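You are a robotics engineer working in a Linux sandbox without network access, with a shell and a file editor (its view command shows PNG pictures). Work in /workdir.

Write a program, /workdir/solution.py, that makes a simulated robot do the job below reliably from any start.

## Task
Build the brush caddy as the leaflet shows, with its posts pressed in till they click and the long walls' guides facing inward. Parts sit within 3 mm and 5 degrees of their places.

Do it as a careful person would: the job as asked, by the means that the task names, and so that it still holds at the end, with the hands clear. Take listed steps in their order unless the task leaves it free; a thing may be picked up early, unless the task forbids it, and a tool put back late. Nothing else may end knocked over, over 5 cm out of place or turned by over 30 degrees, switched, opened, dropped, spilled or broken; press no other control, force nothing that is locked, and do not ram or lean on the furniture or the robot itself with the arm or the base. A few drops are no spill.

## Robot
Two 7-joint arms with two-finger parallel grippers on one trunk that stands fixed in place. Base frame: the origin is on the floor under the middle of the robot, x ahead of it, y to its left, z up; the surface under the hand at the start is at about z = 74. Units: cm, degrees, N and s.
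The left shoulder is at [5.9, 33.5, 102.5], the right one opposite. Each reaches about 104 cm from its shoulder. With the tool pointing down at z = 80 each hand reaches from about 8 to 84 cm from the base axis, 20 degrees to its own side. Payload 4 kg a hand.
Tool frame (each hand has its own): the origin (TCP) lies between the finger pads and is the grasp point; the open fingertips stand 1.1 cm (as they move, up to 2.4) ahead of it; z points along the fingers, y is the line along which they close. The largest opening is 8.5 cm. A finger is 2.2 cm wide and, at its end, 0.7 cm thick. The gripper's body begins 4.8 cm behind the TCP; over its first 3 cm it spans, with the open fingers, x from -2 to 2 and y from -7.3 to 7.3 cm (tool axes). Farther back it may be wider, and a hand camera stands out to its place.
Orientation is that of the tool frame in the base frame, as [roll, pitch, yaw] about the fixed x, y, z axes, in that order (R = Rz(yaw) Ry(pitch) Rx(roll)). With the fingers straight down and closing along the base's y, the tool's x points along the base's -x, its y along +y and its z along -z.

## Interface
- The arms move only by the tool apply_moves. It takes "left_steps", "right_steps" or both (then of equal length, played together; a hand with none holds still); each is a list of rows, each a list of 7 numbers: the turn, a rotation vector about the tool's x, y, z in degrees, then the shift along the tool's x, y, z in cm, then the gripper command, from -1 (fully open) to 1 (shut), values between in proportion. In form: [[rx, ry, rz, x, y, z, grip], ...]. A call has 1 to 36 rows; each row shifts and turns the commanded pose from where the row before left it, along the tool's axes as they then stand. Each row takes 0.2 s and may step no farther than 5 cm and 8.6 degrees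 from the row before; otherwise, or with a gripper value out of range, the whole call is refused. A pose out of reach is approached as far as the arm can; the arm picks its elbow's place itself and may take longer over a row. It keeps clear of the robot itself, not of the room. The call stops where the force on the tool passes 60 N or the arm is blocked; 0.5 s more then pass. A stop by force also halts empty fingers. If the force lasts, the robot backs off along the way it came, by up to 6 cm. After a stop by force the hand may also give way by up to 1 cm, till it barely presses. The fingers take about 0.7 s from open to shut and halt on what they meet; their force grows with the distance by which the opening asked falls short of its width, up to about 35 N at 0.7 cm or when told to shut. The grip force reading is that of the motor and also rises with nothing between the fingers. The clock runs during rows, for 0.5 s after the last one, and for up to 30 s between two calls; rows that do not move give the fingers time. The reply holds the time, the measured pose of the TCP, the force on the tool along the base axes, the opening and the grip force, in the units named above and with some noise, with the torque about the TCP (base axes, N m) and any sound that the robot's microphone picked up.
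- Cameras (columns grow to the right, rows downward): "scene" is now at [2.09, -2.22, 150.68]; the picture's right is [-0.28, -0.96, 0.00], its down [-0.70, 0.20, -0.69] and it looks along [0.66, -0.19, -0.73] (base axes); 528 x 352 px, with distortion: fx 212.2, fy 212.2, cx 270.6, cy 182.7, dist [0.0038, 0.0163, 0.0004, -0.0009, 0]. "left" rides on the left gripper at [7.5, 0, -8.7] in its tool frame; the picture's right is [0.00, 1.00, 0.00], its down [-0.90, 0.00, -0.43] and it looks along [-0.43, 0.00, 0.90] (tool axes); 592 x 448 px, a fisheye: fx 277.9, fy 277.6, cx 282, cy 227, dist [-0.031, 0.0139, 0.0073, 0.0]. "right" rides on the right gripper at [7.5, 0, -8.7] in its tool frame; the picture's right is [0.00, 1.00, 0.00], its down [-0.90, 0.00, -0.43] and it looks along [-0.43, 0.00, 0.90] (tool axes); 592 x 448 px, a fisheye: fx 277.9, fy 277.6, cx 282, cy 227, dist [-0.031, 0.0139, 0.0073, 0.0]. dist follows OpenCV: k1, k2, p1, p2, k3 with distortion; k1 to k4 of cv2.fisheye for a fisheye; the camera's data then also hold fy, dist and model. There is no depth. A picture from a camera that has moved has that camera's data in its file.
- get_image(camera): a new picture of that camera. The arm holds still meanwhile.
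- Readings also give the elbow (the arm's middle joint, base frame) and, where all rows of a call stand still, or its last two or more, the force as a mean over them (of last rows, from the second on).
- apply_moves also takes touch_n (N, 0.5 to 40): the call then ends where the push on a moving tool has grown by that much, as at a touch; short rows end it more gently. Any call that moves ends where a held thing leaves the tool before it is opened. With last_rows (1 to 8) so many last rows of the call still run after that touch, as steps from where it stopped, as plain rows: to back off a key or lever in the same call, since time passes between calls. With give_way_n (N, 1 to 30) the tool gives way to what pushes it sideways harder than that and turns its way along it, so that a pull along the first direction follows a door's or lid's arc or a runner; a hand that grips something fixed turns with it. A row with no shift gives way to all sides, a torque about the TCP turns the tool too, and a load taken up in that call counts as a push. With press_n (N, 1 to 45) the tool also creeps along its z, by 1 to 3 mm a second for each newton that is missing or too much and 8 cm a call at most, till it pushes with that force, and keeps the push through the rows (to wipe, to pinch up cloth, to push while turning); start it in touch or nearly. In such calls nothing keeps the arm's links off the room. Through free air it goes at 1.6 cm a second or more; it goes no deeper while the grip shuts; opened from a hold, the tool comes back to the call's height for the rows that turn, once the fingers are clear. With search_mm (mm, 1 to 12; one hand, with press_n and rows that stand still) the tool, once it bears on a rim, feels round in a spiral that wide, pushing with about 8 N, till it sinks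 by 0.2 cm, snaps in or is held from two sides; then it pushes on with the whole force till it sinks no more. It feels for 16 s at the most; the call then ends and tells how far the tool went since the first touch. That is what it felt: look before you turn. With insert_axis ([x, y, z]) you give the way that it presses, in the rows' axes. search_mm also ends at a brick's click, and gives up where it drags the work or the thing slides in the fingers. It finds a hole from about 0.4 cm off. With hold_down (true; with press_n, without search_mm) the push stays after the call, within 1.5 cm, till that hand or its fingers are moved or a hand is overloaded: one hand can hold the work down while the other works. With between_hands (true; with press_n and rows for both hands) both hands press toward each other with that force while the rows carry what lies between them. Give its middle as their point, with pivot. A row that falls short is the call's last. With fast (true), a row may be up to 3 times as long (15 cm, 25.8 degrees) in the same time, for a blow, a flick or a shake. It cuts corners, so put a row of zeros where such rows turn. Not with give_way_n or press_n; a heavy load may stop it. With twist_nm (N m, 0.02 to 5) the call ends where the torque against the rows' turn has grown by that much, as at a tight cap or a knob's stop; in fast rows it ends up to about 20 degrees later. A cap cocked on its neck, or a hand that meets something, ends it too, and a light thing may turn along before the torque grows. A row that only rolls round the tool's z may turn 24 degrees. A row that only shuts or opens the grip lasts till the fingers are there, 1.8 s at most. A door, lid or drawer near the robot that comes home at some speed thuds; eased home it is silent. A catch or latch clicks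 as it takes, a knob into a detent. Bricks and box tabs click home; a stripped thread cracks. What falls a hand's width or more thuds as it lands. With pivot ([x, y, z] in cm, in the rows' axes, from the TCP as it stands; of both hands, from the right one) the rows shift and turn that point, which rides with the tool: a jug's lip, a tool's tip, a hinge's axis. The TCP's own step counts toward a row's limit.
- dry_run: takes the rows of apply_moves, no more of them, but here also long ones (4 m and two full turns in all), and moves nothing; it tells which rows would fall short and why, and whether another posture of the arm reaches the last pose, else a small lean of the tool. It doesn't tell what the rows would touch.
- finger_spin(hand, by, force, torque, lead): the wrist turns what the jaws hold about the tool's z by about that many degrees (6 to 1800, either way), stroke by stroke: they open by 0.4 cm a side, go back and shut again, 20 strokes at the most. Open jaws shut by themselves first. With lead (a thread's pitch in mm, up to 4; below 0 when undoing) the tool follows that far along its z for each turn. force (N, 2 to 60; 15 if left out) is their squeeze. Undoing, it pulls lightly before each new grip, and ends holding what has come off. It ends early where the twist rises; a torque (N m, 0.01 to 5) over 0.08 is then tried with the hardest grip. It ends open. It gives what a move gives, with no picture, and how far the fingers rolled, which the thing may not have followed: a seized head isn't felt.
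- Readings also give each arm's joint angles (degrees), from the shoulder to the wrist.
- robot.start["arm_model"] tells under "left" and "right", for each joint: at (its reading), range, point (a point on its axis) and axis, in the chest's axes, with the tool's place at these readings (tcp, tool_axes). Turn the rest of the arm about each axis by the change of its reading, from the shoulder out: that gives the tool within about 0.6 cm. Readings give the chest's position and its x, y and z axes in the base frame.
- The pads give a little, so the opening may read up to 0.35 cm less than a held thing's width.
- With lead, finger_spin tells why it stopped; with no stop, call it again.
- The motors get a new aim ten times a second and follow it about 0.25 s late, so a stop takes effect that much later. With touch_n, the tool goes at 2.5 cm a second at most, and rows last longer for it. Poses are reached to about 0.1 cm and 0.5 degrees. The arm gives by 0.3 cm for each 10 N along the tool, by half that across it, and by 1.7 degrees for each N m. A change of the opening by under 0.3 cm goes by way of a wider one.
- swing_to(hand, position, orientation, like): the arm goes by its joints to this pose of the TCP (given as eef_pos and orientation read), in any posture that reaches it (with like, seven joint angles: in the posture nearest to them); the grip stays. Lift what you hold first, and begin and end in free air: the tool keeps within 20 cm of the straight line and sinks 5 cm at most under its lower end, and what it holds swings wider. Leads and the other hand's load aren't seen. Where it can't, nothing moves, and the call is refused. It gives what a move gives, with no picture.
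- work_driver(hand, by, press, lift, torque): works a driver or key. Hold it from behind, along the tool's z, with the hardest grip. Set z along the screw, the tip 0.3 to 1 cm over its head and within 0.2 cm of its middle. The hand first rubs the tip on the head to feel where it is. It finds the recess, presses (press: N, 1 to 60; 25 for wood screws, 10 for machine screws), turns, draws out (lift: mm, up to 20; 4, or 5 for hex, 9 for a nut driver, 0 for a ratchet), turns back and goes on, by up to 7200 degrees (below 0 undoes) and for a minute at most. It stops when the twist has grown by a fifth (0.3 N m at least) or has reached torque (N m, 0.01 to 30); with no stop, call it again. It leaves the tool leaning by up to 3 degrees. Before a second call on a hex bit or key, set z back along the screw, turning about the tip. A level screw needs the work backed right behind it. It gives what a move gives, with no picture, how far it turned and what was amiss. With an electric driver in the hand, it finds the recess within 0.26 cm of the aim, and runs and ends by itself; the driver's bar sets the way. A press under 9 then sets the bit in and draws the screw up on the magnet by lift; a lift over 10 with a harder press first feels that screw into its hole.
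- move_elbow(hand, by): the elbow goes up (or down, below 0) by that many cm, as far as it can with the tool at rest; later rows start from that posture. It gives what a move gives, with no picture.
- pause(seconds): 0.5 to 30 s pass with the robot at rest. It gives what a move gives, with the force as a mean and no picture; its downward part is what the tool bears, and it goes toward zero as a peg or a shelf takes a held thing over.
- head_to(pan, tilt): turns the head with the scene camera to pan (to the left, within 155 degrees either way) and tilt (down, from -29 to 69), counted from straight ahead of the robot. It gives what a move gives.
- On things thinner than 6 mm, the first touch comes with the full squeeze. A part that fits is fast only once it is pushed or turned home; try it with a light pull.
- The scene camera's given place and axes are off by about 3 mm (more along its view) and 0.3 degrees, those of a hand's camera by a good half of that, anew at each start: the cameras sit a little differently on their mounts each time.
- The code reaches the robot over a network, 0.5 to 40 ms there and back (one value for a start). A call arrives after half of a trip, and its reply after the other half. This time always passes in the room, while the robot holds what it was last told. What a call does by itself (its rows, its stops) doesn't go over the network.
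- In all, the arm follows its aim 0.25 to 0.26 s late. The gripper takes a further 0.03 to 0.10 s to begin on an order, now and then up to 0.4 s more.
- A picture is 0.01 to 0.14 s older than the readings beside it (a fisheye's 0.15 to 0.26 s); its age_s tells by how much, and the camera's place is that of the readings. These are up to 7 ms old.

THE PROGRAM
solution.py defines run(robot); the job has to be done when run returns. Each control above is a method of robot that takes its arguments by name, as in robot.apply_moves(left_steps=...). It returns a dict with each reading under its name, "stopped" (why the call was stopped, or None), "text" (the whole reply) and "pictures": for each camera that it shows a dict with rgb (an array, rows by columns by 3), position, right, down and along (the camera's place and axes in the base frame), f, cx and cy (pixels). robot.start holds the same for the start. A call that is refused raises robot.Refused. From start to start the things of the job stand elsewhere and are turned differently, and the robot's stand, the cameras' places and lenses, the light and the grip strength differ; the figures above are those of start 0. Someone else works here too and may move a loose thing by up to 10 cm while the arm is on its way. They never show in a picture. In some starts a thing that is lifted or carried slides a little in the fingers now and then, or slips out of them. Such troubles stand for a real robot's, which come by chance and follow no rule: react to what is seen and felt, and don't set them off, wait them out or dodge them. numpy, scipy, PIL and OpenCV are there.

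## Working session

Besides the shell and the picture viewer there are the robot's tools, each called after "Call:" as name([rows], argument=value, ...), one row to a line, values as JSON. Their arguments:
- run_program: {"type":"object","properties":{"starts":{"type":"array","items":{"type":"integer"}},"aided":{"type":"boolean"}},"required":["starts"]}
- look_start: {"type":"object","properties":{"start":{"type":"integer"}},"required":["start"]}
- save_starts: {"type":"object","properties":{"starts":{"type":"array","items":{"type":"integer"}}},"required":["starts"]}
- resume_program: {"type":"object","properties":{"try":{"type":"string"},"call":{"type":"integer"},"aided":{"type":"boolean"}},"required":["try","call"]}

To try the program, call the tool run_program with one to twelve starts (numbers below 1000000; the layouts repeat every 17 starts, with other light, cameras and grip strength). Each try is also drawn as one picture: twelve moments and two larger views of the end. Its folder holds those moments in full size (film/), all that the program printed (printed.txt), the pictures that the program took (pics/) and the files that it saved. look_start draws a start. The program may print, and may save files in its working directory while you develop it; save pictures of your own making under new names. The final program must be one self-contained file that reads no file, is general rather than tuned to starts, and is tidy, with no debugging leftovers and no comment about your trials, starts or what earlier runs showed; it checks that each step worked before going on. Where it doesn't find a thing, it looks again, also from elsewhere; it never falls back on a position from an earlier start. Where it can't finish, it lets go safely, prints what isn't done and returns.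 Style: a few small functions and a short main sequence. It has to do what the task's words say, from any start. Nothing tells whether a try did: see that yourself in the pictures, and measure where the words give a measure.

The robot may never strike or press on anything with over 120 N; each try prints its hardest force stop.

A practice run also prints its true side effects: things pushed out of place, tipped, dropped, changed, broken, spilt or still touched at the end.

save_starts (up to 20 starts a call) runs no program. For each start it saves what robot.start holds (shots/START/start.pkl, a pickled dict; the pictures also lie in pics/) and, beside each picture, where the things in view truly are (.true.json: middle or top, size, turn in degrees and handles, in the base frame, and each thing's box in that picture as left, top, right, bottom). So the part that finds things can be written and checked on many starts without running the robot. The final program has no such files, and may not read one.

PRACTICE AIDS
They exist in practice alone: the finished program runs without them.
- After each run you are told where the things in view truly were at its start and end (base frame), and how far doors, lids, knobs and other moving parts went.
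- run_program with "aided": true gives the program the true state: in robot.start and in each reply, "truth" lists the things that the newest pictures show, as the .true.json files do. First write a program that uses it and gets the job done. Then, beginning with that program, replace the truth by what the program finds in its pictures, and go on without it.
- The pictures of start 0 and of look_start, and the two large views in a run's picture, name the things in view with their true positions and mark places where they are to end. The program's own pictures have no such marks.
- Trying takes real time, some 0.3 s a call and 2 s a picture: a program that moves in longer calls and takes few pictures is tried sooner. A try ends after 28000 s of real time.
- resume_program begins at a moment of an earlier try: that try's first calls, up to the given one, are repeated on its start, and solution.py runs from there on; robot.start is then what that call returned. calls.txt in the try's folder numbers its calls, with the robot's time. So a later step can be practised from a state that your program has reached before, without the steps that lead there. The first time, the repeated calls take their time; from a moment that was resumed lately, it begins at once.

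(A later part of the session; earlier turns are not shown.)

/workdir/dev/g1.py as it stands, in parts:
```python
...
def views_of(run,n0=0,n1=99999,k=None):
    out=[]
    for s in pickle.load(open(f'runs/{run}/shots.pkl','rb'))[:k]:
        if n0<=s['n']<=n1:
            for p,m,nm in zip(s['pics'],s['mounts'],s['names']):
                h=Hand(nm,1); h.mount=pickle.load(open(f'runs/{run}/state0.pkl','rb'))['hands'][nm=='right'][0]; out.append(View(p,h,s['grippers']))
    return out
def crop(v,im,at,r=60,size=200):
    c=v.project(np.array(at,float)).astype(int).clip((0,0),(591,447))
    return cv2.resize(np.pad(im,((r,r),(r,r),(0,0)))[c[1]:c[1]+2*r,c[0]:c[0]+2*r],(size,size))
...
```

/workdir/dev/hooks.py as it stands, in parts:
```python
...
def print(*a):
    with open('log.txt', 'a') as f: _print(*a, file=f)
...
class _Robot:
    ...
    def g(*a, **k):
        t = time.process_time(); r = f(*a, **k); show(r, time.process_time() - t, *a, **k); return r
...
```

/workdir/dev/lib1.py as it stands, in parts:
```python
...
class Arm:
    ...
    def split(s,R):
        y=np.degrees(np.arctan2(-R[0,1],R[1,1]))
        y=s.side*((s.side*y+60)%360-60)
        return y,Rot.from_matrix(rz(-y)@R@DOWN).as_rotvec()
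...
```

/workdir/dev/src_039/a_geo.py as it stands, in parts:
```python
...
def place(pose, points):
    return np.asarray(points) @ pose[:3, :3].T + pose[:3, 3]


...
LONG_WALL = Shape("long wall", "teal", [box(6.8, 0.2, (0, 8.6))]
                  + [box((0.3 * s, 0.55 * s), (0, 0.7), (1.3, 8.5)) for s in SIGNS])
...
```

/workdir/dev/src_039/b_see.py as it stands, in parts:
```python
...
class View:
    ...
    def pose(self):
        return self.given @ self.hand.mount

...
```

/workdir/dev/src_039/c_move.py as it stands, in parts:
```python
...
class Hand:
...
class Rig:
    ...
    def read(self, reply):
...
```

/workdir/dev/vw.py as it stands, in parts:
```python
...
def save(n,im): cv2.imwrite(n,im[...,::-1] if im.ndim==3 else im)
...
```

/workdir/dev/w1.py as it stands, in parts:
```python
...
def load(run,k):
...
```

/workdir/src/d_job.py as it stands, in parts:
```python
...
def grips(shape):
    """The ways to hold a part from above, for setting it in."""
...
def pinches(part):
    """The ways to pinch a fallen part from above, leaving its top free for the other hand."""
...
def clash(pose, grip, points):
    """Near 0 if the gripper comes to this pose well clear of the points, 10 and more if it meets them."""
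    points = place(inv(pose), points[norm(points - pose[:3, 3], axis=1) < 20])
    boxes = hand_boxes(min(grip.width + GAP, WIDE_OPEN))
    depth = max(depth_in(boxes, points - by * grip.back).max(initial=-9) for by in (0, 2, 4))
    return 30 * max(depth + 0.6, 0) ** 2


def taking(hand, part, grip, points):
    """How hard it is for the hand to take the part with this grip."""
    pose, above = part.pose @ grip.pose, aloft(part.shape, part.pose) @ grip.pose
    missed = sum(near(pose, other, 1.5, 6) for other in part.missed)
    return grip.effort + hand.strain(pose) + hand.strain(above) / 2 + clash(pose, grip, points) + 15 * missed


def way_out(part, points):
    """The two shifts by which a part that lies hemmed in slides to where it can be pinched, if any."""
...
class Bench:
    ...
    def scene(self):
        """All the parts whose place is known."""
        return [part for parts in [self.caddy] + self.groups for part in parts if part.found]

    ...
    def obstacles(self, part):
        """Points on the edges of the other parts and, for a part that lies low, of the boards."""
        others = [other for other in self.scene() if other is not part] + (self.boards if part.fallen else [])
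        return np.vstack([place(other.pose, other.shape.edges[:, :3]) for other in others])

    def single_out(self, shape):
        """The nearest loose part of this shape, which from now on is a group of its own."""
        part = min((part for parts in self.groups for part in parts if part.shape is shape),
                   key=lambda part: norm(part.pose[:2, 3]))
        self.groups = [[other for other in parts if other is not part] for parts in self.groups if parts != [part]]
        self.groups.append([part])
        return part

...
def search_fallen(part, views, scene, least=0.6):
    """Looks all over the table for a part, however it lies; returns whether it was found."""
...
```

```bash
cd /workdir; cat src/a_geo.py src/c_move.py
```

```text
"""Builds the brush caddy: grate, posts, long walls, end walls, divider, rim.

Poses are 4x4 matrices in the robot's base frame (cm, degrees). Parts are found by colour and
measured by fitting their outlines to the hand cameras' pictures. One hand carries a part while
the other looks on from the side.
"""
from collections import namedtuple
from contextlib import suppress
from itertools import product

import cv2
import numpy as np
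from numpy.linalg import inv, norm
from scipy.ndimage import distance_transform_edt, gaussian_filter1d, label, map_coordinates
from scipy.spatial.transform import Rotation

TABLE = 74.0
BOARDS = 76.0  # upright parts are hidden below this height, in the rack, the block or the base
SIGNS = (1, -1)


class Trouble(Exception):
    """A step has not worked."""


# ---------------------------------------------------------------- geometry

def frame(at=(0, 0, 0), yaw=0, pitch=0, roll=0):
    pose = np.eye(4)
    pose[:3, :3] = Rotation.from_euler("xyz", [roll, pitch, yaw], degrees=True).as_matrix()
    pose[:3, 3] = at
    return pose


def from_step(step):
    """The pose given by a shift and a rotation vector."""
    pose = frame(step[:3])
    pose[:3, :3] = Rotation.from_rotvec(step[3:], degrees=True).as_matrix()
    return pose


def to_step(pose):
    return np.r_[pose[:3, 3], Rotation.from_matrix(pose[:3, :3]).as_rotvec(degrees=True)]


def place(pose, points):
    return np.asarray(points) @ pose[:3, :3].T + pose[:3, 3]


def raised(pose, by, up=(0, 0, 1)):
    return frame(np.multiply(up, by)) @ pose


def heading(pose):
    return np.degrees(np.arctan2(-pose[0, 1], pose[1, 1]))


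def near(pose, other, distance, angle):
    step = to_step(inv(pose) @ other)
    return norm(step[:3]) < distance and norm(step[3:]) < angle


def unit(vectors):
    return vectors / (norm(vectors, axis=-1, keepdims=True) + 1e-12)


def box(x, y, z, rounding=0.05):
    """A box as a row: low corner, high corner, radius of its edges. A number n means -n to n."""
    spans = np.array([(-s, s) if np.isscalar(s) else sorted(s) for s in (x, y, z)])
    return np.r_[spans[:, 0], spans[:, 1], rounding]


def lattice(boxes, count):
    """Points spread through the boxes, so many along each side."""
    return np.array([point for solid in boxes for point in product(*np.linspace(solid[:3], solid[3:6], count).T)])


def depth_in(boxes, points):
    """How deep each point lies in the boxes (below 0: how far outside)."""
    points = points[:, None]
    return np.minimum(points - boxes[:, :3], boxes[:, 3:6] - points).min(2).max(1)


def crossed(boxes, points, eye, margin, behind=0.0):
    """Whether the line of sight from each point to the eye passes through a box."""
    margin = np.reshape(margin, (-1, 1))
    ray = (eye - points)[:, None] + 1e-9
    low = (boxes[:, :3] - margin - points[:, None]) / ray
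    high = (boxes[:, 3:6] + margin - points[:, None]) / ray
    enter, leave = np.minimum(low, high).max(2), np.maximum(low, high).min(2)
    return ((enter < leave) & (leave > -behind) & (enter < 0.92)).any(1)


# ---------------------------------------------------------------- the kit

def box_edges(solid):
    """Points on a box's edges, as rows: point, the normals of the two faces there, radius."""
    low, high, axes = solid[:3], solid[3:6], np.eye(3)
    for (along, a, b), sa, sb in product([(0, 1, 2), (1, 0, 2), (2, 0, 1)], SIGNS, SIGNS):
        count = round(4.5 * np.sqrt((high - low)[along]))
        for share in (np.arange(count) + 1) / (count + 1):
            point = (low + high + (sa * axes[a] + sb * axes[b] + (2 * share - 1) * axes[along])
                     * (high - low)) / 2
            yield np.r_[point, sa * axes[a], sb * axes[b], solid[6]]


class Shape:
    """Boxes of one colour, and the lips of openings in their top or underside (point, way into the opening)."""

    def __init__(self, name, colour, boxes, lips=()):
        self.name, self.colour, self.boxes = name, colour, np.array(boxes)
        self.centre = (self.boxes[:, :3].min(0) + self.boxes[:, 3:6].max(0)) / 2
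        self.upright = self.centre[2] > 0
        edges = np.array([edge for solid in self.boxes for edge in box_edges(solid)])
        point, a, b = edges[:, :3], edges[:, 3:6], edges[:, 6:9]
        joint = np.maximum(depth_in(self.boxes, point + 0.02 * (a - b)),
                           depth_in(self.boxes, point + 0.02 * (b - a))) > 0
        lips = np.reshape([np.r_[at, 0, 0, -1 if at[2] else 1, way, 0, 0] for at, way in lips], (-1, 10))
        self.edges = np.vstack([edges[~joint], lips])
        self.is_lip = np.arange(len(self.edges)) >= (~joint).sum()


CORNERS = [(7.4 * sx, 3.9 * sy, 0) for sx, sy in product(SIGNS, SIGNS)]
AROUND = [np.array([np.cos(a), np.sin(a)]) for a in np.arange(8) * np.pi / 4]

# The origin is in the middle of the top for flat parts, and of the foot for upright ones.
BASE = Shape("base", "dark", [box(9, 5.5, (-1.35, 0), 0.08)])
GRATE = Shape("drain grate", "grey",
              [box(5.95, 2.45, (-0.4, 0))] + [box(5.95, (2.05 * s, 2.45 * s), (-1.8, 0)) for s in SIGNS],
              [((0.9 * i - 4.95 + 0.22 * s, y, z), (-s, 0))
               for i, s, y, z in product(range(12), SIGNS, (-1.2, 0, 1.2), (0, -0.4))]
              + [((0.9 * i - 4.95, 1.8 * s, 0), (0, -s)) for i, s in product(range(12), SIGNS)])
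POST = Shape("post", "dark",
             [box((0.3 * sx, sx), (0.3 * sy, sy), (0, 9), 0.16) for sx, sy in product(SIGNS, SIGNS)]
             + [box(0.5, 0.5, (-1, 9)), box(0.38, 0.38, (8, 10), 0.37)])
LONG_WALL = Shape("long wall", "teal", [box(6.8, 0.2, (0, 8.6))]
                  + [box((0.3 * s, 0.55 * s), (0, 0.7), (1.3, 8.5)) for s in SIGNS])
END_WALL = Shape("end wall", "teal", [box(3.3, 0.2, (0, 8.6))])
DIVIDER = Shape("divider", "orange", [box(3.6, 0.2, (0, 7.7))])
RIM = Shape("top rim", "grey",
            [box(8.6, (3.1 * s, 5.1 * s), (-0.8, 0)) for s in SIGNS]
            + [box((6.4 * s, 8.6 * s), 5.1, (-0.8, 0)) for s in SIGNS],
            [(np.add(corner, np.r_[0.48 * way, 0]), -way) for corner, way in product(CORNERS, AROUND)])
BLOCK = Shape("post block", "wood", [box(13, 12.5, (-1.4, 1))])
RACK = Shape("panel rack", "wood", [box(12.5, 13, (-0.4, 1.2))])


class Part:
    def __init__(self, shape, pose):
        self.shape, self.pose, self.found = shape, pose, False
        self.rest = pose  # where it was last picked up
        self.missed = []  # the tool poses with which it could not be gripped

    @property
    def corners(self):
        return place(self.pose, lattice(self.shape.boxes, 2))

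    @property
    def stands(self):
        return self.shape.upright and self.pose[2, 2] > 0.9

    @property
    def fallen(self):
        """Whether it has to be pinched; with a leaning part, each miss changes the way of taking it."""
        return self.pose[2, 2] < (0.87 if len(self.missed) % 2 else 0.57)


def middle(parts):
    return np.mean([part.pose[:3, 3] for part in parts], 0) * (1, 1, 0)


def shift_all(parts, change):
    for part in parts:
        part.pose = change @ part.pose


def fingertip(width):
    """How far the fingertips stand ahead of the TCP at this opening."""
    return np.sqrt(32.66 - (width / 2 - 0.55) ** 2) - 3.27


def hand_boxes(width):
    """The gripper in its tool frame: body, wrist, camera, then each finger's pad, back, links and knuckle."""
    tip, half = fingertip(width), width / 2
    boxes = [box(2, 4.3, (-8, -4.8)), box(4.5, 4.5, (-31, -8)), box((4, 9.5), 2, (-13, -9.2))]
    for s in SIGNS:
        boxes += [box(1.1, (s * half, s * (half + 0.75)), (tip - 3.8, tip)),
                  box(0.8, (s * half, s * (half + 1.35)), (tip - 3.8, tip - 0.5)),
                  box(1.9, (s * half, s * (half + 3.1)), (-7, tip - 3.5)),
                  box(1.4, (s * half, s * (6.1 + 0.28 * half)), (-8.5, -4.5))]
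    return np.array(boxes)


# ---------------------------------------------------------------- moving

DOWN = frame(pitch=180)
UPPER_ARM, FOREARM, WRIST_TO_TCP, WIDE_OPEN = 42.0, 31.4, 30.9, 8.5
SLOW, TOUCH = 0.15, 6
ELBOW_UP = [0, 20, -20, 90, 10, 72]


def tool(at, yaw, tilt=0):
    return frame(at, yaw, -tilt) @ DOWN


def aimed(at, yaw, tilt, distance):
    """The tool pose from which the hand's camera looks at a point."""
    return tool(at, yaw, tilt) @ frame(np.multiply((0.43, 0, -0.9), distance) - (7.5, 0, -8.7))


def lean_and_yaw(pose):
    """A tool pose as seven numbers: place, lean from straight down (a rotation vector), yaw."""
    lean = unit(np.cross(pose[:3, 2], (0, 0, 1))) * np.degrees(np.arccos(np.clip(-pose[2, 2], -1, 1)))
    return np.r_[pose[:3, 3], lean, heading(from_step(np.r_[0, 0, 0, -lean]) @ pose)]


def wrapped(angle):
    return (angle + 180) % 360 - 180


class Hand:
    def __init__(self, name, side):
        self.name, self.side, self.shoulder = name, side, np.array([5.9, 33.5 * side, 102.5])
        self.pose, self.width, self.twist = np.eye(4), WIDE_OPEN, 0
        self.mount, self.opening = np.eye(4), WIDE_OPEN
        self.load = self.grip = self.slot = None

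    def posture(self, pose):
        """The arm at a tool pose, elbow up: its reach and bearing, the wrist's bend and twist."""
        span = place(pose, (0, 0, -WRIST_TO_TCP)) - self.shoulder
        along = min((UPPER_ARM ** 2 - FOREARM ** 2 + span @ span) / (2 * norm(span)), UPPER_ARM)
        up = unit(np.cross(span, np.cross((0, 0.2 * self.side, 1), span)))
        elbow = along * unit(span) + np.sqrt(UPPER_ARM ** 2 - along ** 2) * up
        x, y, z = unit(span - elbow) @ pose[:3, :3]
        return norm(span), *np.degrees([np.arctan2(span[1], span[0]), np.arccos(z), -self.side * np.arctan2(y, x)])

    def strain(self, pose):
        """Near 0 for an easy pose, 10 and more for one at the arm's limits."""
        reach, _, bend, twist = self.posture(pose)
        excess = [(reach - 67) / 1.7, (35 - bend) / 5, (bend - 100) / 4, (abs(twist) - 145) / 7]
        return (np.clip(excess, 0, None) ** 2).sum()

    def higher(self, pose):
        """A pose a little higher that takes no more reach."""
        span = place(pose, (0, 0, -WRIST_TO_TCP)) - self.shoulder
        return raised(pose, 4.2, unit(np.cross(span, np.cross((0, 0, 1), span))))

    def course(self, goal, far):
        """The ends of a move; a far one turns the way round that the wrist allows."""
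        start, end = lean_and_yaw(self.pose), lean_and_yaw(goal)
        turn = wrapped(end[6] - start[6])
        if far:
            _, bearing, _, twist = self.posture(goal)
            needed = bearing - self.posture(self.pose)[1] - self.side * (twist - self.twist)
            turn += 360 * round((needed - turn) / 360)
        end[6] = start[6] + turn
        return start, end

    def rows(self, start, end, count, far):
        poses = [from_step(at[:6]) @ tool((0, 0, 0), at[6]) for at in np.linspace(start, end, count + 1)]
        if far:
            poses = [poses[0], *map(self.higher, poses), poses[-1]]
        return [self.row(to_step(inv(before) @ after)) for before, after in zip(poses, poses[1:])]

    def row(self, step=np.zeros(6)):
        return [*step[3:].tolist(), *step[:3].tolist(), float(1 - 2 * self.opening / WIDE_OPEN)]

    def holds(self):
        return self.width > 0.12 and abs(self.width - self.grip.width) < 0.45

    def bringing(self, pose):
        """The tool pose that brings the load to this pose."""
        return pose @ inv(self.load.pose) @ self.pose


class Rig:
    """The robot, with the latest readings."""

    def __init__(self, robot):
        self.robot, self.hands = robot, (Hand("left", 1), Hand("right", -1))
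        self.sounds = ""
        self.read(robot.start)

    def other(self, hand):
        return self.hands[hand is self.hands[0]]

    def holder(self):
        return next((hand for hand in self.hands if hand.load), None)

    def read(self, reply):
        for hand in self.hands:
            pose = frame(reply[f"{hand.name}_eef_pos"], *reply[f"{hand.name}_orientation"][::-1])
            if hand.load:
                shift_all([hand.load], pose @ inv(hand.pose))
            hand.pose, hand.width = pose, reply[f"{hand.name}_width"]
            hand.twist = reply[f"{hand.name}_joint angles"][6]
        self.sounds += str(reply.get("heard", ""))
        return reply

    def send(self, rows, **options):
        """Plays each hand's rows until they end or the robot stops."""
        for first in range(0, max(map(len, rows.values())), 36):
            steps = {f"{hand.name}_steps": own[first:first + 36] for hand, own in rows.items()}
            reply = self.read(self.robot.apply_moves(**steps, **options))
            hand = self.holder()
            if hand and not hand.holds():
                lost, hand.load, hand.opening = hand.load, None, WIDE_OPEN
                raise Trouble(f"the {lost.shape.name} slipped out")
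            if reply["stopped"]:
                break
        return reply

    def move(self, goals, step=4.0, far=False, **options):
        """Moves the hands to their goals, by at most step a row: straight, or if far in a flat arch."""
        courses = {hand: hand.course(goal, far) for hand, goal in goals.items()}
        count = 1 + int(max(max(norm(way[:3]) / step, (norm(way[3:6]) + abs(way[6])) / 8.4)
                            for way in (end - start for start, end in courses.values())))
        return self.send({hand: hand.rows(*course, count, far) for hand, course in courses.items()}, **options)

    def swing(self, hand, goal):
        """Goes by the joints, in the posture with the elbow up; stays put if there is no way."""
        angles = Rotation.from_matrix(goal[:3, :3]).as_euler("xyz", degrees=True)
        with suppress(self.robot.Refused):
            self.read(self.robot.swing_to(hand=hand.name, position=goal[:3, 3].tolist(), orientation=angles.tolist(),
                                          like=ELBOW_UP + [float(hand.posture(goal)[3])]))

    def travel(self, goals):
        """Moves the hands through the free air over the parts."""
        self.move(goals, far=True)
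        for hand, goal in goals.items():
            if not near(hand.pose, goal, 1.5, 4):
                self.swing(hand, goal)

    def feel(self, hand, goal, step, force=TOUCH):
        """Moves straight to the goal; returns whether it got there without a touch."""
        return not self.move({hand: goal}, step, touch_n=force)["stopped"] and near(hand.pose, goal, 1, 3)

    def sink(self, hand, by, step, force=TOUCH):
        return self.feel(hand, raised(hand.pose, -by), step, force)

    def creep(self, hand, goal, up=(0, 0, 1)):
        """Comes down to the goal, slowly at the end, since the arm is true only in slow moves."""
        return (self.feel(hand, raised(goal, 2.2, up), 0.5)
                and self.feel(hand, raised(hand.pose, -1.2, up), SLOW)
                and self.feel(hand, goal, SLOW))

    def fingers(self, hand, opening):
        hand.opening = opening
        return self.send({hand: [hand.row()]})

    def look(self, *hands):
        self.read(self.robot.pause(seconds=0.5))
        grippers = [(hand.pose, hand_boxes(hand.width)) for hand in self.hands]
        return [View(self.robot.get_image(camera=hand.name)["pictures"][hand.name], hand, grippers)
                for hand in hands or self.hands]
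```

```bash
cd /workdir; awk '{printf "%s:%s:%s  ", $1,$2,substr($4,1,5)} NR%12==0{print ""}' runs/039_start60/calls.txt | sed -n '13,45p'; echo; python3 - <<'E'
import json,glob,numpy as np
for f in sorted(glob.glob('runs/039_start60/pics/*_left.json')):
    n=int(f.split('/')[-1][:3])
    if n>150:
        j=json.load(open(f)); print(n,np.round(j['position'],0),np.round(j['along'],1),end=' | ')
E
cat dev/w1.py | head -30
```

```text
145:294.2:apply  146:296.2:apply  147:297.4:apply  148:304.9:apply  149:305.9:pause  150:305.9:get_i  151:309.4:apply  152:311.3:apply  153:313.5:apply  154:315.6:apply  155:316.5:apply  156:317.6:apply  
157:318.9:apply  158:320.8:apply  159:328.5:apply  160:329.5:apply  161:330.5:pause  162:330.5:get_i  163:330.5:get_i  164:332.6:apply  165:333.6:pause  166:333.6:get_i  167:333.6:get_i  168:335.5:apply  
169:336.6:pause  170:336.6:get_i  171:336.6:get_i  172:339.5:apply  173:340.5:pause  174:340.5:get_i  175:340.5:get_i  176:352.7:apply  177:353.7:pause  178:353.7:get_i  179:356.6:apply  180:357.6:pause  
181:357.7:get_i  182:362.2:apply  183:363.2:pause  184:363.2:get_i  185:365.9:apply  186:366.9:pause  187:366.9:get_i  188:369.7:apply  189:370.7:pause  190:370.7:get_i  191:390.0:apply  192:391.1:apply  
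193:392.1:pause  194:392.1:get_i  195:399.4:apply  196:400.4:pause  197:400.4:get_i  198:419.4:apply  199:420.4:pause  200:420.4:get_i  201:424.6:apply  202:426.5:apply  203:428.0:apply  204:428.7:apply  
205:429.7:apply  206:430.8:apply  207:438.7:apply  208:439.4:apply  209:440.4:pause  210:440.4:get_i  211:440.5:get_i  212:442.6:apply  213:443.6:pause  214:443.6:get_i  215:443.6:get_i  216:445.3:apply  
217:446.3:pause  218:446.4:get_i  219:446.4:get_i  220:448.7:apply  221:449.7:pause  222:449.7:get_i  223:449.7:get_i  224:462.5:apply  225:463.5:pause  226:463.5:get_i  227:470.8:apply  228:471.8:pause  
229:471.8:get_i  230:487.9:apply  231:488.9:pause  232:488.9:get_i  233:496.2:apply  234:497.2:pause  235:497.2:get_i  236:521.1:apply  237:526.1:apply  238:528.5:apply  239:530.0:apply  240:532.1:apply  
241:533.6:apply  242:534.8:apply  243:535.7:apply  244:537.0:apply  245:538.1:apply  246:546.1:apply  247:547.6:apply  248:548.6:pause  249:548.6:get_i  250:548.6:get_i  251:550.7:apply  252:551.7:pause  
253:551.7:get_i  254:551.8:get_i  255:553.6:apply  256:554.6:pause  257:554.7:get_i  258:554.7:get_i  259:557.6:apply  260:558.6:pause  261:558.6:get_i  262:558.6:get_i  263:567.9:apply  264:568.9:pause  
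265:568.9:get_i  266:576.2:apply  267:577.2:pause  268:577.2:get_i  269:590.0:apply  270:591.0:pause  271:591.0:get_i  272:594.0:apply  273:595.1:apply  274:596.6:apply  275:597.9:apply  276:599.8:apply  
277:608.3:apply  278:609.0:apply  279:610.0:pause  280:610.0:get_i  281:610.0:get_i  282:612.7:apply  283:613.7:pause  284:613.8:get_i  285:613.8:get_i  286:616.3:apply  287:617.3:pause  288:617.3:get_i  
289:617.3:get_i  290:619.6:apply  291:620.6:pause  292:620.6:get_i  293:620.6:get_i  294:629.8:apply  295:630.8:pause  296:630.8:get_i  297:638.1:apply  298:639.1:pause  299:639.1:get_i  300:663.0:apply  
301:667.3:apply  302:669.6:apply  303:671.5:apply  304:674.5:apply  305:676.0:apply  306:677.1:apply  307:678.0:apply  308:679.5:apply  309:681.4:apply  310:689.1:apply  311:690.0:apply  312:691.0:pause  
313:691.0:get_i  314:691.0:get_i  315:692.9:apply  316:693.9:pause  317:693.9:get_i  318:694.0:get_i  319:695.7:apply  320:696.7:pause  321:696.7:get_i  322:696.7:get_i  323:699.1:apply  324:700.1:pause  
325:700.2:get_i  326:700.2:get_i  327:714.0:apply  328:715.0:pause  329:715.0:get_i  330:722.3:apply  331:723.3:pause  332:723.3:get_i  333:733.5:apply  334:734.5:pause  335:734.5:get_i  336:737.2:apply  
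337:738.3:apply  338:739.7:apply  339:741.0:apply  340:742.3:apply  341:750.8:apply  342:751.5:apply  343:752.5:pause  344:752.5:get_i  345:752.6:get_i  346:755.3:apply  347:756.3:pause  348:756.3:get_i  
349:756.3:get_i  350:758.1:apply  351:759.1:pause  352:759.2:get_i  353:759.2:get_i  354:761.5:apply  355:762.5:pause  356:762.5:get_i  357:762.6:get_i  358:771.8:apply  359:772.8:pause  360:772.8:get_i  
361:780.1:apply  362:781.1:pause  363:781.1:get_i  364:796.1:apply  365:800.5:apply  366:802.8:apply  367:804.3:apply  368:806.2:apply  369:806.9:apply  370:808.0:apply  371:808.9:apply  372:811.0:apply  
373:812.1:apply  374:819.9:apply  375:820.7:apply  376:821.7:pause  377:821.7:get_i  378:821.8:get_i  379:824.5:apply  380:825.5:pause  381:825.5:get_i  382:825.5:get_i  383:828.0:apply  384:829.0:pause  
385:829.0:get_i  386:829.0:get_i  387:831.6:apply  388:832.6:pause  389:832.7:get_i  390:832.7:get_i  391:847.1:apply  392:848.1:pause  393:848.1:get_i  394:855.4:apply  395:856.4:pause  396:856.5:get_i  
397:866.3:apply  398:867.3:pause  399:867.3:get_i  400:870.3:apply  401:871.4:apply  402:872.1:apply  403:874.2:apply  404:875.3:apply  405:883.0:apply  406:883.9:apply  407:884.9:pause  408:884.9:get_i  
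409:885.0:get_i  410:886.9:apply  411:887.9:pause  412:887.9:get_i  413:888.0:get_i  414:890.5:apply  415:891.5:pause  416:891.5:get_i  417:891.5:get_i  418:893.8:apply  419:894.8:pause  420:894.8:get_i  
421:894.8:get_i  422:909.2:apply  423:910.2:pause  424:910.2:get_i  425:917.5:apply  426:918.5:pause  427:918.5:get_i  428:935.3:apply  429:936.3:pause  430:936.3:get_i  431:939.2:apply  432:940.4:apply  
433:941.1:apply  434:943.1:apply  435:944.3:apply  436:952.0:apply  437:953.5:apply  438:954.5:pause  439:954.5:get_i  440:954.5:get_i  441:956.6:apply  442:957.6:pause  443:957.6:get_i  444:957.6:get_i  
445:959.5:apply  446:960.5:pause  447:960.5:get_i  448:960.6:get_i  449:962.9:apply  450:963.9:pause  451:963.9:get_i  452:964.0:get_i  453:977.0:apply  454:978.0:pause  455:978.0:get_i  456:985.2:apply  
457:986.3:pause  458:986.3:get_i  459:998.4:apply  460:999.4:pause  461:999.4:get_i  462:1002.5:apply  463:1003.6:apply  464:1004.4:apply  465:1006.4:apply  466:1007.5:apply  467:1015.3:apply  468:1016.8:apply  
469:1017.8:pause  470:1017.8:get_i  471:1017.8:get_i  472:1019.9:apply  473:1020.9:pause  474:1020.9:get_i  475:1020.9:get_i  476:1022.8:apply  477:1023.8:pause  478:1023.8:get_i  479:1023.9:get_i  480:1026.3:apply  
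481:1027.3:pause  482:1027.3:get_i  483:1027.3:get_i  484:1040.1:apply  485:1041.1:pause  486:1041.2:get_i  487:1048.3:apply  488:1049.3:pause  489:1049.3:get_i  490:1064.8:apply  491:1065.8:pause  492:1065.8:get_i  
493:1068.7:apply  494:1069.8:apply  495:1070.5:apply  496:1072.6:apply  497:1073.7:apply  498:1076.2:apply  
163 [ 54.  44. 104.] [ 0.2 -0.8 -0.5] | 178 [ 68.  30. 103.] [-0.   0.4 -0.9] | 191 [ 37.  20. 113.] [ 0.5  0.1 -0.9] | 195 [ 55.  25. 111.] [ 0.5  0.2 -0.9] | 199 [ 49.  39. 111.] [ 0.5  0.2 -0.9] | 203 [ 30.  27. 114.] [ 0.5  0.2 -0.9] | 208 [ 56.  43. 103.] [ 0.3 -0.5 -0.8] | 211 [ 73.  43. 103.] [-0.3 -0.5 -0.8] | 214 [ 73.  15. 103.] [-0.3  0.5 -0.8] | 217 [ 56.  14. 103.] [ 0.3  0.5 -0.8] | 220 [ 48.  29. 103.] [ 0.5  0.  -0.8] | 225 [ 60.  52. 103.] [ 0.3 -0.5 -0.8] | 228 [ 60.  24. 103.] [ 0.3  0.5 -0.8] | 232 [61. 22. 95.] [ 0.3  0.9 -0.4] | 242 [ 37.  20. 113.] [ 0.5  0.1 -0.9] | 247 [ 54.  25. 111.] [ 0.5  0.2 -0.9] | 251 [ 49.  38. 111.] [ 0.5  0.2 -0.9] | 255 [ 31.  27. 114.] [ 0.5  0.2 -0.9] | 259 [ 60.  52. 103.] [ 0.3 -0.5 -0.8] | 263 [ 60.  24. 103.] [ 0.3  0.5 -0.8] | 266 [ 63.  52. 103.] [ 0.3 -0.5 -0.8] | 270 [ 63.  24. 103.] [ 0.3  0.5 -0.8] | 285 [ 37.  20. 113.] [ 0.5  0.1 -0.9] | 289 [ 54.  24. 111.] [ 0.5  0.2 -0.9] | 294 [ 49.  39. 111.] [ 0.5  0.2 -0.9] | 298 [ 30.  26. 114.] [ 0.5  0.2 -0.9] | 302 [ 63.  51. 103.] [ 0.3 -0.5 -0.8] | 305 [ 64.  22. 103.] [ 0.3  0.5 -0.8] | 309 [68. 22. 95.] [-0.   0.6 -0.8] | 318 [ 37.  20. 113.] [ 0.5  0.1 -0.9] | 322 [ 54.  25. 111.] [ 0.5  0.2 -0.9] | 326 [ 49.  38. 111.] [ 0.5  0.2 -0.9] | 330 [ 31.  27. 114.] [ 0.5  0.2 -0.9] | 335 [ 64.  51. 103.] [ 0.3 -0.5 -0.8] | 338 [ 63.  22. 103.] [ 0.3  0.5 -0.8] | 353 [ 37.  20. 113.] [ 0.5  0.1 -0.9] | 357 [ 54.  25. 111.] [ 0.5  0.2 -0.9] | 361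 [ 49.  38. 111.] [ 0.5  0.2 -0.9] | 366 [ 31.  27. 114.] [ 0.5  0.2 -0.9] | 370 [ 64.  55. 103.] [ 0.3 -0.5 -0.8] | 373 [ 64.  26. 103.] [ 0.3  0.5 -0.8] | 376 [70. 25. 93.] [-0.1  0.8 -0.6] | 386 [ 37.  20. 113.] [ 0.5  0.1 -0.9] | 390 [ 54.  25. 111.] [ 0.5  0.2 -0.9] | 394 [ 48.  38. 111.] [ 0.5  0.2 -0.9] | 398 [ 30.  27. 114.] [ 0.5  0.2 -0.9] | 402 [ 64.  54. 103.] [ 0.3 -0.5 -0.8] | 406 [ 64.  26. 103.] [ 0.3  0.5 -0.8] | 421 [ 37.  20. 113.] [ 0.5  0.1 -0.9] | 425 [ 55.  24. 111.] [ 0.5  0.2 -0.9] | 429 [ 49.  38. 111.] [ 0.5  0.2 -0.9] | 433 [ 31.  27. 114.] [ 0.5  0.2 -0.9] | 437 [ 63.  55. 103.] [ 0.3 -0.5 -0.8] | 440 [ 64.  26. 103.] [ 0.3  0.5 -0.8] | 444 [70. 28. 97.] [-0.1  0.4 -0.9] | 453 [ 37.  20. 113.] [ 0.5  0.1 -0.9] | 457 [ 54.  25. 111.] [ 0.5  0.2 -0.9] | 461 [ 48.  38. 111.] [ 0.5  0.2 -0.9] | 465 [ 31.  27. 114.] [ 0.5  0.2 -0.9] | 469 [ 64.  54. 103.] [ 0.3 -0.5 -0.8] | 473 [ 64.  26. 103.] [ 0.3  0.5 -0.8] | 476 [69. 42. 97.] [ 0.  -0.4 -0.9] | 485 [ 37.  20. 113.] [ 0.5  0.1 -0.9] | 489 [ 54.  24. 111.] [ 0.5  0.2 -0.9] | 493 [ 49.  39. 111.] [ 0.5  0.2 -0.9] | 497 [ 30.  26. 114.] [ 0.5  0.2 -0.9] | 502 [ 64.  54. 103.] [ 0.3 -0.5 -0.8] | 505 [ 64.  26. 103.] [ 0.3  0.5 -0.8] | 508 [69. 37. 97.] [-0.   0.4 -0.9] | 517 [ 37.  20. 113.] [ 0.5  0.1 -0.9] | 521 [ 54.  24. 111.] [ 0.5  0.2 -0.9] | 525 [ 49.  39. 111.] [ 0.5  0.2 -0.9] | 529 [ 31.  27. 114.] [ 0.5  0.2 -0.9] | 534 [ 64.  54. 103.] [ 0.3 -0.5 -0.8] | 537 [ 64.  26. 103.] [ 0.3  0.5 -0.8] | 540 [68. 52. 97.] [ 0.  -0.4 -0.9] | import glob,pickle,time,re,sys
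exec(''.join(open(f).read() for f in sorted(glob.glob('/workdir/src/*.py'))))
np.set_printoptions(precision=1,suppress=True,linewidth=200)
shapes={s.name:s for s in [BASE,*HANDLING]}
def load(run,k):
    S=pickle.load(open(f'{run}/state{k}.pkl','rb')); S0=pickle.load(open(f'{run}/state0.pkl','rb'))
    caddy,*groups=([Part(shapes[n],T) for n,T in g if n in shapes] for g in [S['caddy']]+S['groups'])
    b=Bench(caddy[0]); b.groups=[[Part(shapes[n],T) for n,T in g] for g in S0['groups']]
    w,e=b.groups[2][0],b.groups[2][2]
    if (inv(w.pose)@e.pose)[1,3]<0: w.pose=w.pose@frame(yaw=180)
    b.note_boards(); b.caddy,b.groups=caddy,groups
    for p in caddy+sum(groups,[]): p.found=True
    return b
for run in sorted(glob.glob('runs/029*')+glob.glob('runs/03[01]*')):
    k=None; seen=set(); last=None
    for l in open(run+'/log.txt'):
        m=re.match(r'STEP (\d+)',l)
        if m: k=int(m[1]); last=None
        m=re.match(r'  near (.*) True [\d.]+ \[(.*)\]',l)
        if m: last=np.array(m[2].split(),float)
        if l.startswith('  grip') and last is not None and k not in seen:
            seen.add(k); b=load(run,k); p=b.single_out(STEPS[k][0]); p.pose=frame(last[:3],*last[3:][::-1])
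            if not p.fallen: continue
            pts=b.obstacles(p); t=time.time(); w=way_out(p,pts)
            print(run[5:],k,place(p.pose,p.shape.centre),'ptp',np.ptp(p.corners[:,2]).round(1),'clash',round(min([clash(p.pose@g.pose,g,pts) for g in pinches(p)],default=-1),1),np.array(w).ravel(),round(time.time()-t,1))
```

```bash
cd /workdir; python3 - <<'E'
from PIL import Image, ImageDraw
ids=[225,228,232,259,263,305,309,338,373,406,440,444]
W,H=300,240
im=Image.new('RGB',(4*W*4//3,3*H*4//3))
for i,n in enumerate(ids):
    p=Image.open(f'runs/039_start60/pics/{n}_left.png').convert('RGB').crop((282-W//2,227-H//2-20,282+W//2,227+H//2-20)).resize((W*4//3,H*4//3))
    ImageDraw.Draw(p).text((4,4),str(n),fill='red')
    im.paste(p,((i%4)*W*4//3,(i//4)*H*4//3))
im.save('/tmp/s60.png')
E
```

```text
(no output)
```

View /tmp/s60.png

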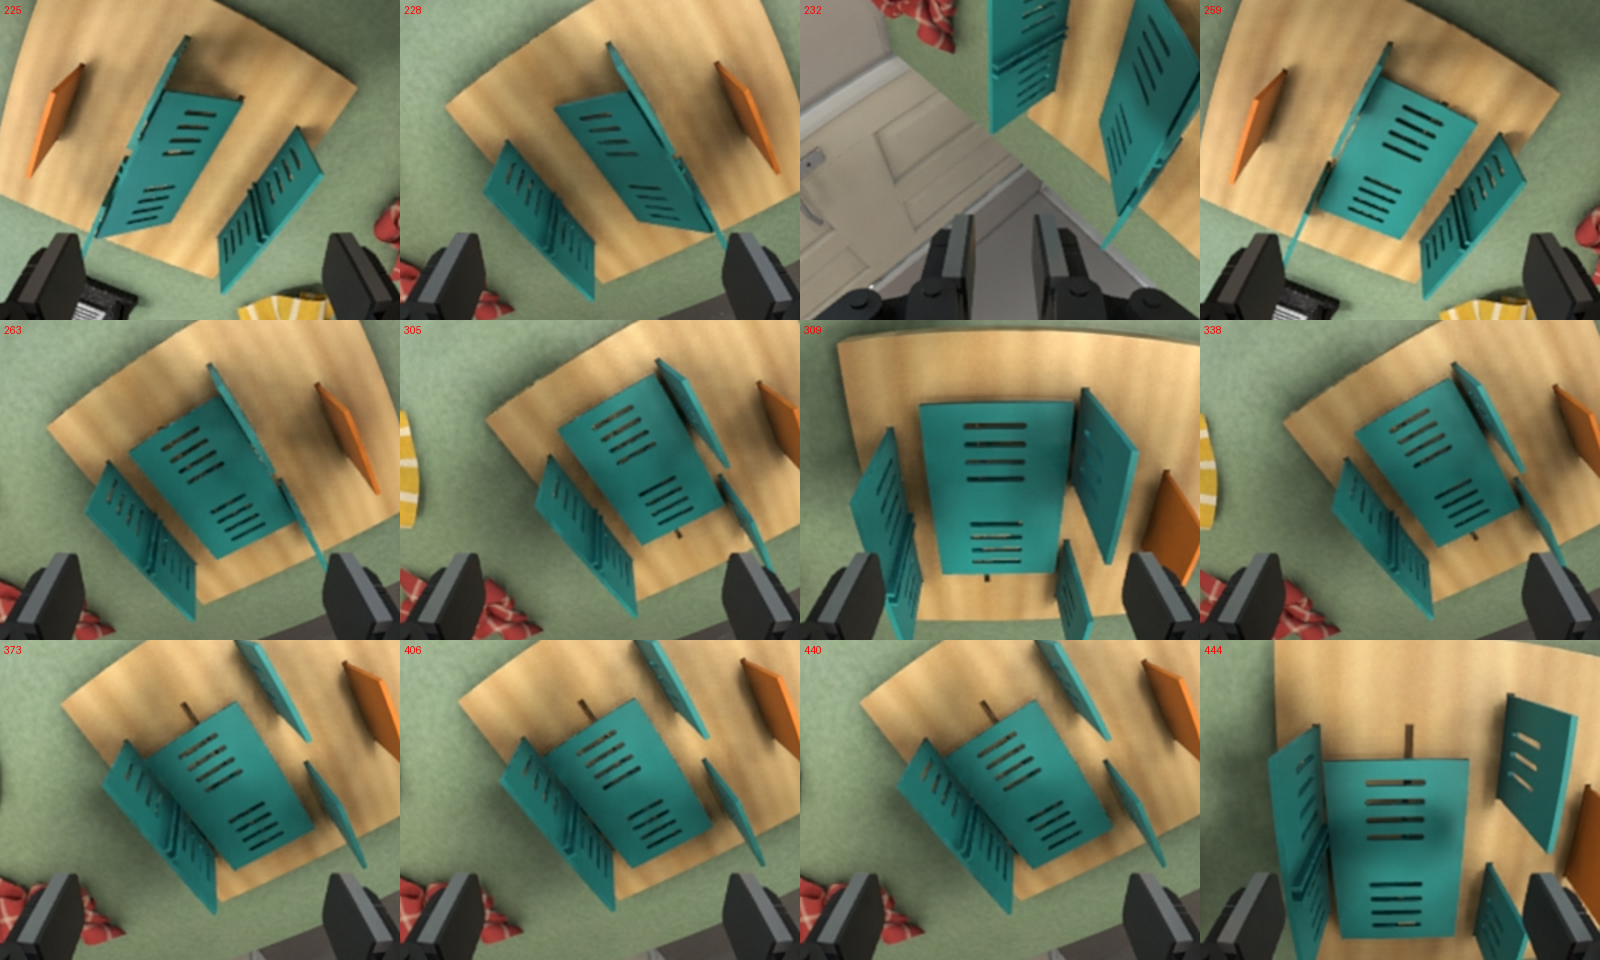

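```bash
cd /workdir; cat dev/g1.py | head -30; cat dev/build.py; ls dev | tr '\n' ' '; nproc; free -g | head -2
cat > dev/w5.py <<'E'
__name__='x'; exec(open('dev/g1.py').read()); exec(open('dev/w1.py').read().split('for run in')[0])
hands=(Hand('left',1),Hand('right',-1))
spans=[(191,228),(242,270),(285,305),(318,338),(353,373),(386,406),(421,440)]
i=int(sys.argv[1]); n0,n1=spans[i]
b=load('runs/036_start111',5); p=b.single_out(LONG_WALL); V=views_of('039_start60',n0,n1)
r=search_fallen(p,V,b.scene(),0.4); p.missed=[np.eye(4)]*i; pts=b.obstacles(p)
out=f"{i} {r} c{place(p.pose,p.shape.centre)} o{p.pose[:3,3]} rpy{Rotation.from_matrix(p.pose[:3,:3]).as_euler('xyz',degrees=True)} up{p.pose[2,:3].round(2).tolist()} fallen {p.fallen} way {np.array(way_out(p,pts)).ravel()}"
G=pinches(p) if p.fallen else grips(p.shape)
O=sorted([(round(taking(h,p,g,pts),1),h.name,round(clash(p.pose@g.pose,g,pts),1),round(g.effort,1),g.width,g.pose[:3,3].round(1).tolist()) for h,g in product(hands,G)])[:3]
print(out,*O,sep='\n   ')
pickle.dump(p.pose,open(f'/tmp/p60_{i}.pkl','wb'))
E
for i in 0 1 2 3 4 5; do OMP_NUM_THREADS=1 python3 dev/w5.py $i > /tmp/w5_$i.txt 2>&1 & done; wait; cat /tmp/w5_?.txt
```

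```text
import pickle,sys,glob,time
exec(''.join(open(f).read() for f in sorted(glob.glob('/workdir/src/*.py'))))
np.set_printoptions(precision=2,suppress=True,linewidth=200)
def views_of(run,n0=0,n1=99999,k=None):
    out=[]
    for s in pickle.load(open(f'runs/{run}/shots.pkl','rb'))[:k]:
        if n0<=s['n']<=n1:
            for p,m,nm in zip(s['pics'],s['mounts'],s['names']):
                h=Hand(nm,1); h.mount=pickle.load(open(f'runs/{run}/state0.pkl','rb'))['hands'][nm=='right'][0]; out.append(View(p,h,s['grippers']))
    return out
def crop(v,im,at,r=60,size=200):
    c=v.project(np.array(at,float)).astype(int).clip((0,0),(591,447))
    return cv2.resize(np.pad(im,((r,r),(r,r),(0,0)))[c[1]:c[1]+2*r,c[0]:c[0]+2*r],(size,size))
if __name__=='__main__':
  rows=[]
  for run,at in (('036_start105',(74,-54.6,76.5)),('036_start106',(46.9,-33.2,77.3))):
    V=[v for v in views_of(run,k=8) if v.hand.name=='right']; V=[V[i] for i in (0,1,6)]
    rows.append(np.hstack([crop(v,np.asarray(v.lens['rgb']),at) for v in V]+[crop(v,np.uint8(np.dstack([v.masks['grey']*255,v.table*70,v.masks['grey']*255])),at) for v in V]))
  cv2.imwrite('dev/cut.png',np.vstack(rows)[...,::-1])
import sys,glob,base64
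s=''.join(open(f).read() for f in sorted(glob.glob('/workdir/src/*.py')))
a=dict(x.split('=') for x in sys.argv[1:] if '=' in x)
if 'final' not in sys.argv:
    s+=open('/workdir/dev/hooks.py').read()
    s+=f"\n_CALL={a.get('call',0)}\n_STOP={a.get('stop',99)}\n_STATE={base64.b64encode(open(a['state'],'rb').read()) if 'state' in a else None!r}\n"
    if 'state' in a: s+=f"_STATE0={base64.b64encode(open(a['state'].rsplit('/',1)[0]+'/state0.pkl','rb').read())!r}\n"
    if 'extra' in a: s+=open(a['extra']).read()
compile(s,'solution.py','exec'); open('/workdir/solution.py','w').write(s); print(len(s.split('\n')),'lines')
D.pkl build.py cal1.py cal2.py calf.py check.py col.py collect.py cut.png cut.py ed.py g1.py g2.py g3.py g4.py hooks.py lg.sh lib0.py lib1.py seg.sh solution_032.py solution_039.py src_032 src_039 sum.sh t.py t1.py v.py v2.py vw.py w1.py w2.py w3.py w4.py w5.py x1.py x2.py 2
               total        used        free      shared  buff/cache   available
Mem:               3           0           3           0           0           3
Traceback (most recent call last):
  File "/workdir/dev/w5.py", line 5, in <module>
    b=load('runs/036_start111',5); p=b.single_out(LONG_WALL); V=views_of('039_start60',n0,n1)
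                                                                ~~~~~~~~^^^^^^^^^^^^^^^^^^^^^
  File "<string>", line 6, in views_of
FileNotFoundError: [Errno 2] No such file or directory: 'runs/039_start60/shots.pkl'
Traceback (most recent call last):
  File "/workdir/dev/w5.py", line 5, in <module>
    b=load('runs/036_start111',5); p=b.single_out(LONG_WALL); V=views_of('039_start60',n0,n1)
                                                                ~~~~~~~~^^^^^^^^^^^^^^^^^^^^^
  File "<string>", line 6, in views_of
FileNotFoundError: [Errno 2] No such file or directory: 'runs/039_start60/shots.pkl'
Traceback (most recent call last):
  File "/workdir/dev/w5.py", line 5, in <module>
    b=load('runs/036_start111',5); p=b.single_out(LONG_WALL); V=views_of('039_start60',n0,n1)
                                                                ~~~~~~~~^^^^^^^^^^^^^^^^^^^^^
  File "<string>", line 6, in views_of
FileNotFoundError: [Errno 2] No such file or directory: 'runs/039_start60/shots.pkl'
Traceback (most recent call last):
  File "/workdir/dev/w5.py", line 5, in <module>
    b=load('runs/036_start111',5); p=b.single_out(LONG_WALL); V=views_of('039_start60',n0,n1)
                                                                ~~~~~~~~^^^^^^^^^^^^^^^^^^^^^
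  File "<string>", line 6, in views_of
FileNotFoundError: [Errno 2] No such file or directory: 'runs/039_start60/shots.pkl'
Traceback (most recent call last):
  File "/workdir/dev/w5.py", line 5, in <module>
    b=load('runs/036_start111',5); p=b.single_out(LONG_WALL); V=views_of('039_start60',n0,n1)
                                                                ~~~~~~~~^^^^^^^^^^^^^^^^^^^^^
  File "<string>", line 6, in views_of
FileNotFoundError: [Errno 2] No such file or directory: 'runs/039_start60/shots.pkl'
Traceback (most recent call last):
  File "/workdir/dev/w5.py", line 5, in <module>
    b=load('runs/036_start111',5); p=b.single_out(LONG_WALL); V=views_of('039_start60',n0,n1)
                                                                ~~~~~~~~^^^^^^^^^^^^^^^^^^^^^
  File "<string>", line 6, in views_of
FileNotFoundError: [Errno 2] No such file or directory: 'runs/039_start60/shots.pkl'
```

```bash
cd /workdir; grep -l "press_n" runs/03[3-8]*/log.txt | while read f; do echo $f; grep -nE "press_n|^  near|^  way|^ *legs|DROP" $f | cut -c1-190 | head -14; done
```

```text
runs/035_start1/log.txt
259:DROP placed [58.77 -9.62 74.08 -4.98 -0.25 82.94]
283:  near end wall True 0.96 [58.75 -9.55 74.05 -8.5  -0.08 83.4 ] 9.9
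354:  near end wall True 0.94 [ 55.88 -12.89  75.64  -0.08   0.45  83.15] 14.8
368:  near end wall True 0.95 [ 55.93 -12.89  75.63  -0.39   0.34  83.14] 26.6
392:DROP placed [52.78 -3.01 75.64 -9.2  -0.2  82.8 ]
420:  near end wall True 0.95 [ 53.03  -3.07  74.18 -89.84  -1.64  82.84] 15.3
434:  near end wall True 0.96 [ 53.03  -3.06  74.2  -90.08  -1.31  82.83] 26.4
475:  near end wall True 0.94 [ 53.04  -3.06  74.2  -89.91  -1.49  82.86] 16.0
485:   #469 t933.4 apply [7] {'press_n': 5} l [47.83, 0.65, 76.78] F[-0.1, -1.3, 7.0] w0.24   
486:   #470 t934.4 apply [2] {'press_n': 5} l [47.37, 1.28, 76.81] F[0.3, 0.2, 4.4] w0.24   
518:  near end wall True 0.93 [ 51.44   0.69  74.21 -90.25  -0.88  83.29] 17.4
554:  near end wall True 0.9 [ 55.41   2.77  74.15 -88.99  -1.2   82.76] 13.7
619:DROP placed [ 38.16 -14.77  74.19   4.9   -0.2   83.1 ]
645:  near divider True 0.91 [ 38.06 -15.03  74.02  10.31   0.18  83.38] 4.0
```

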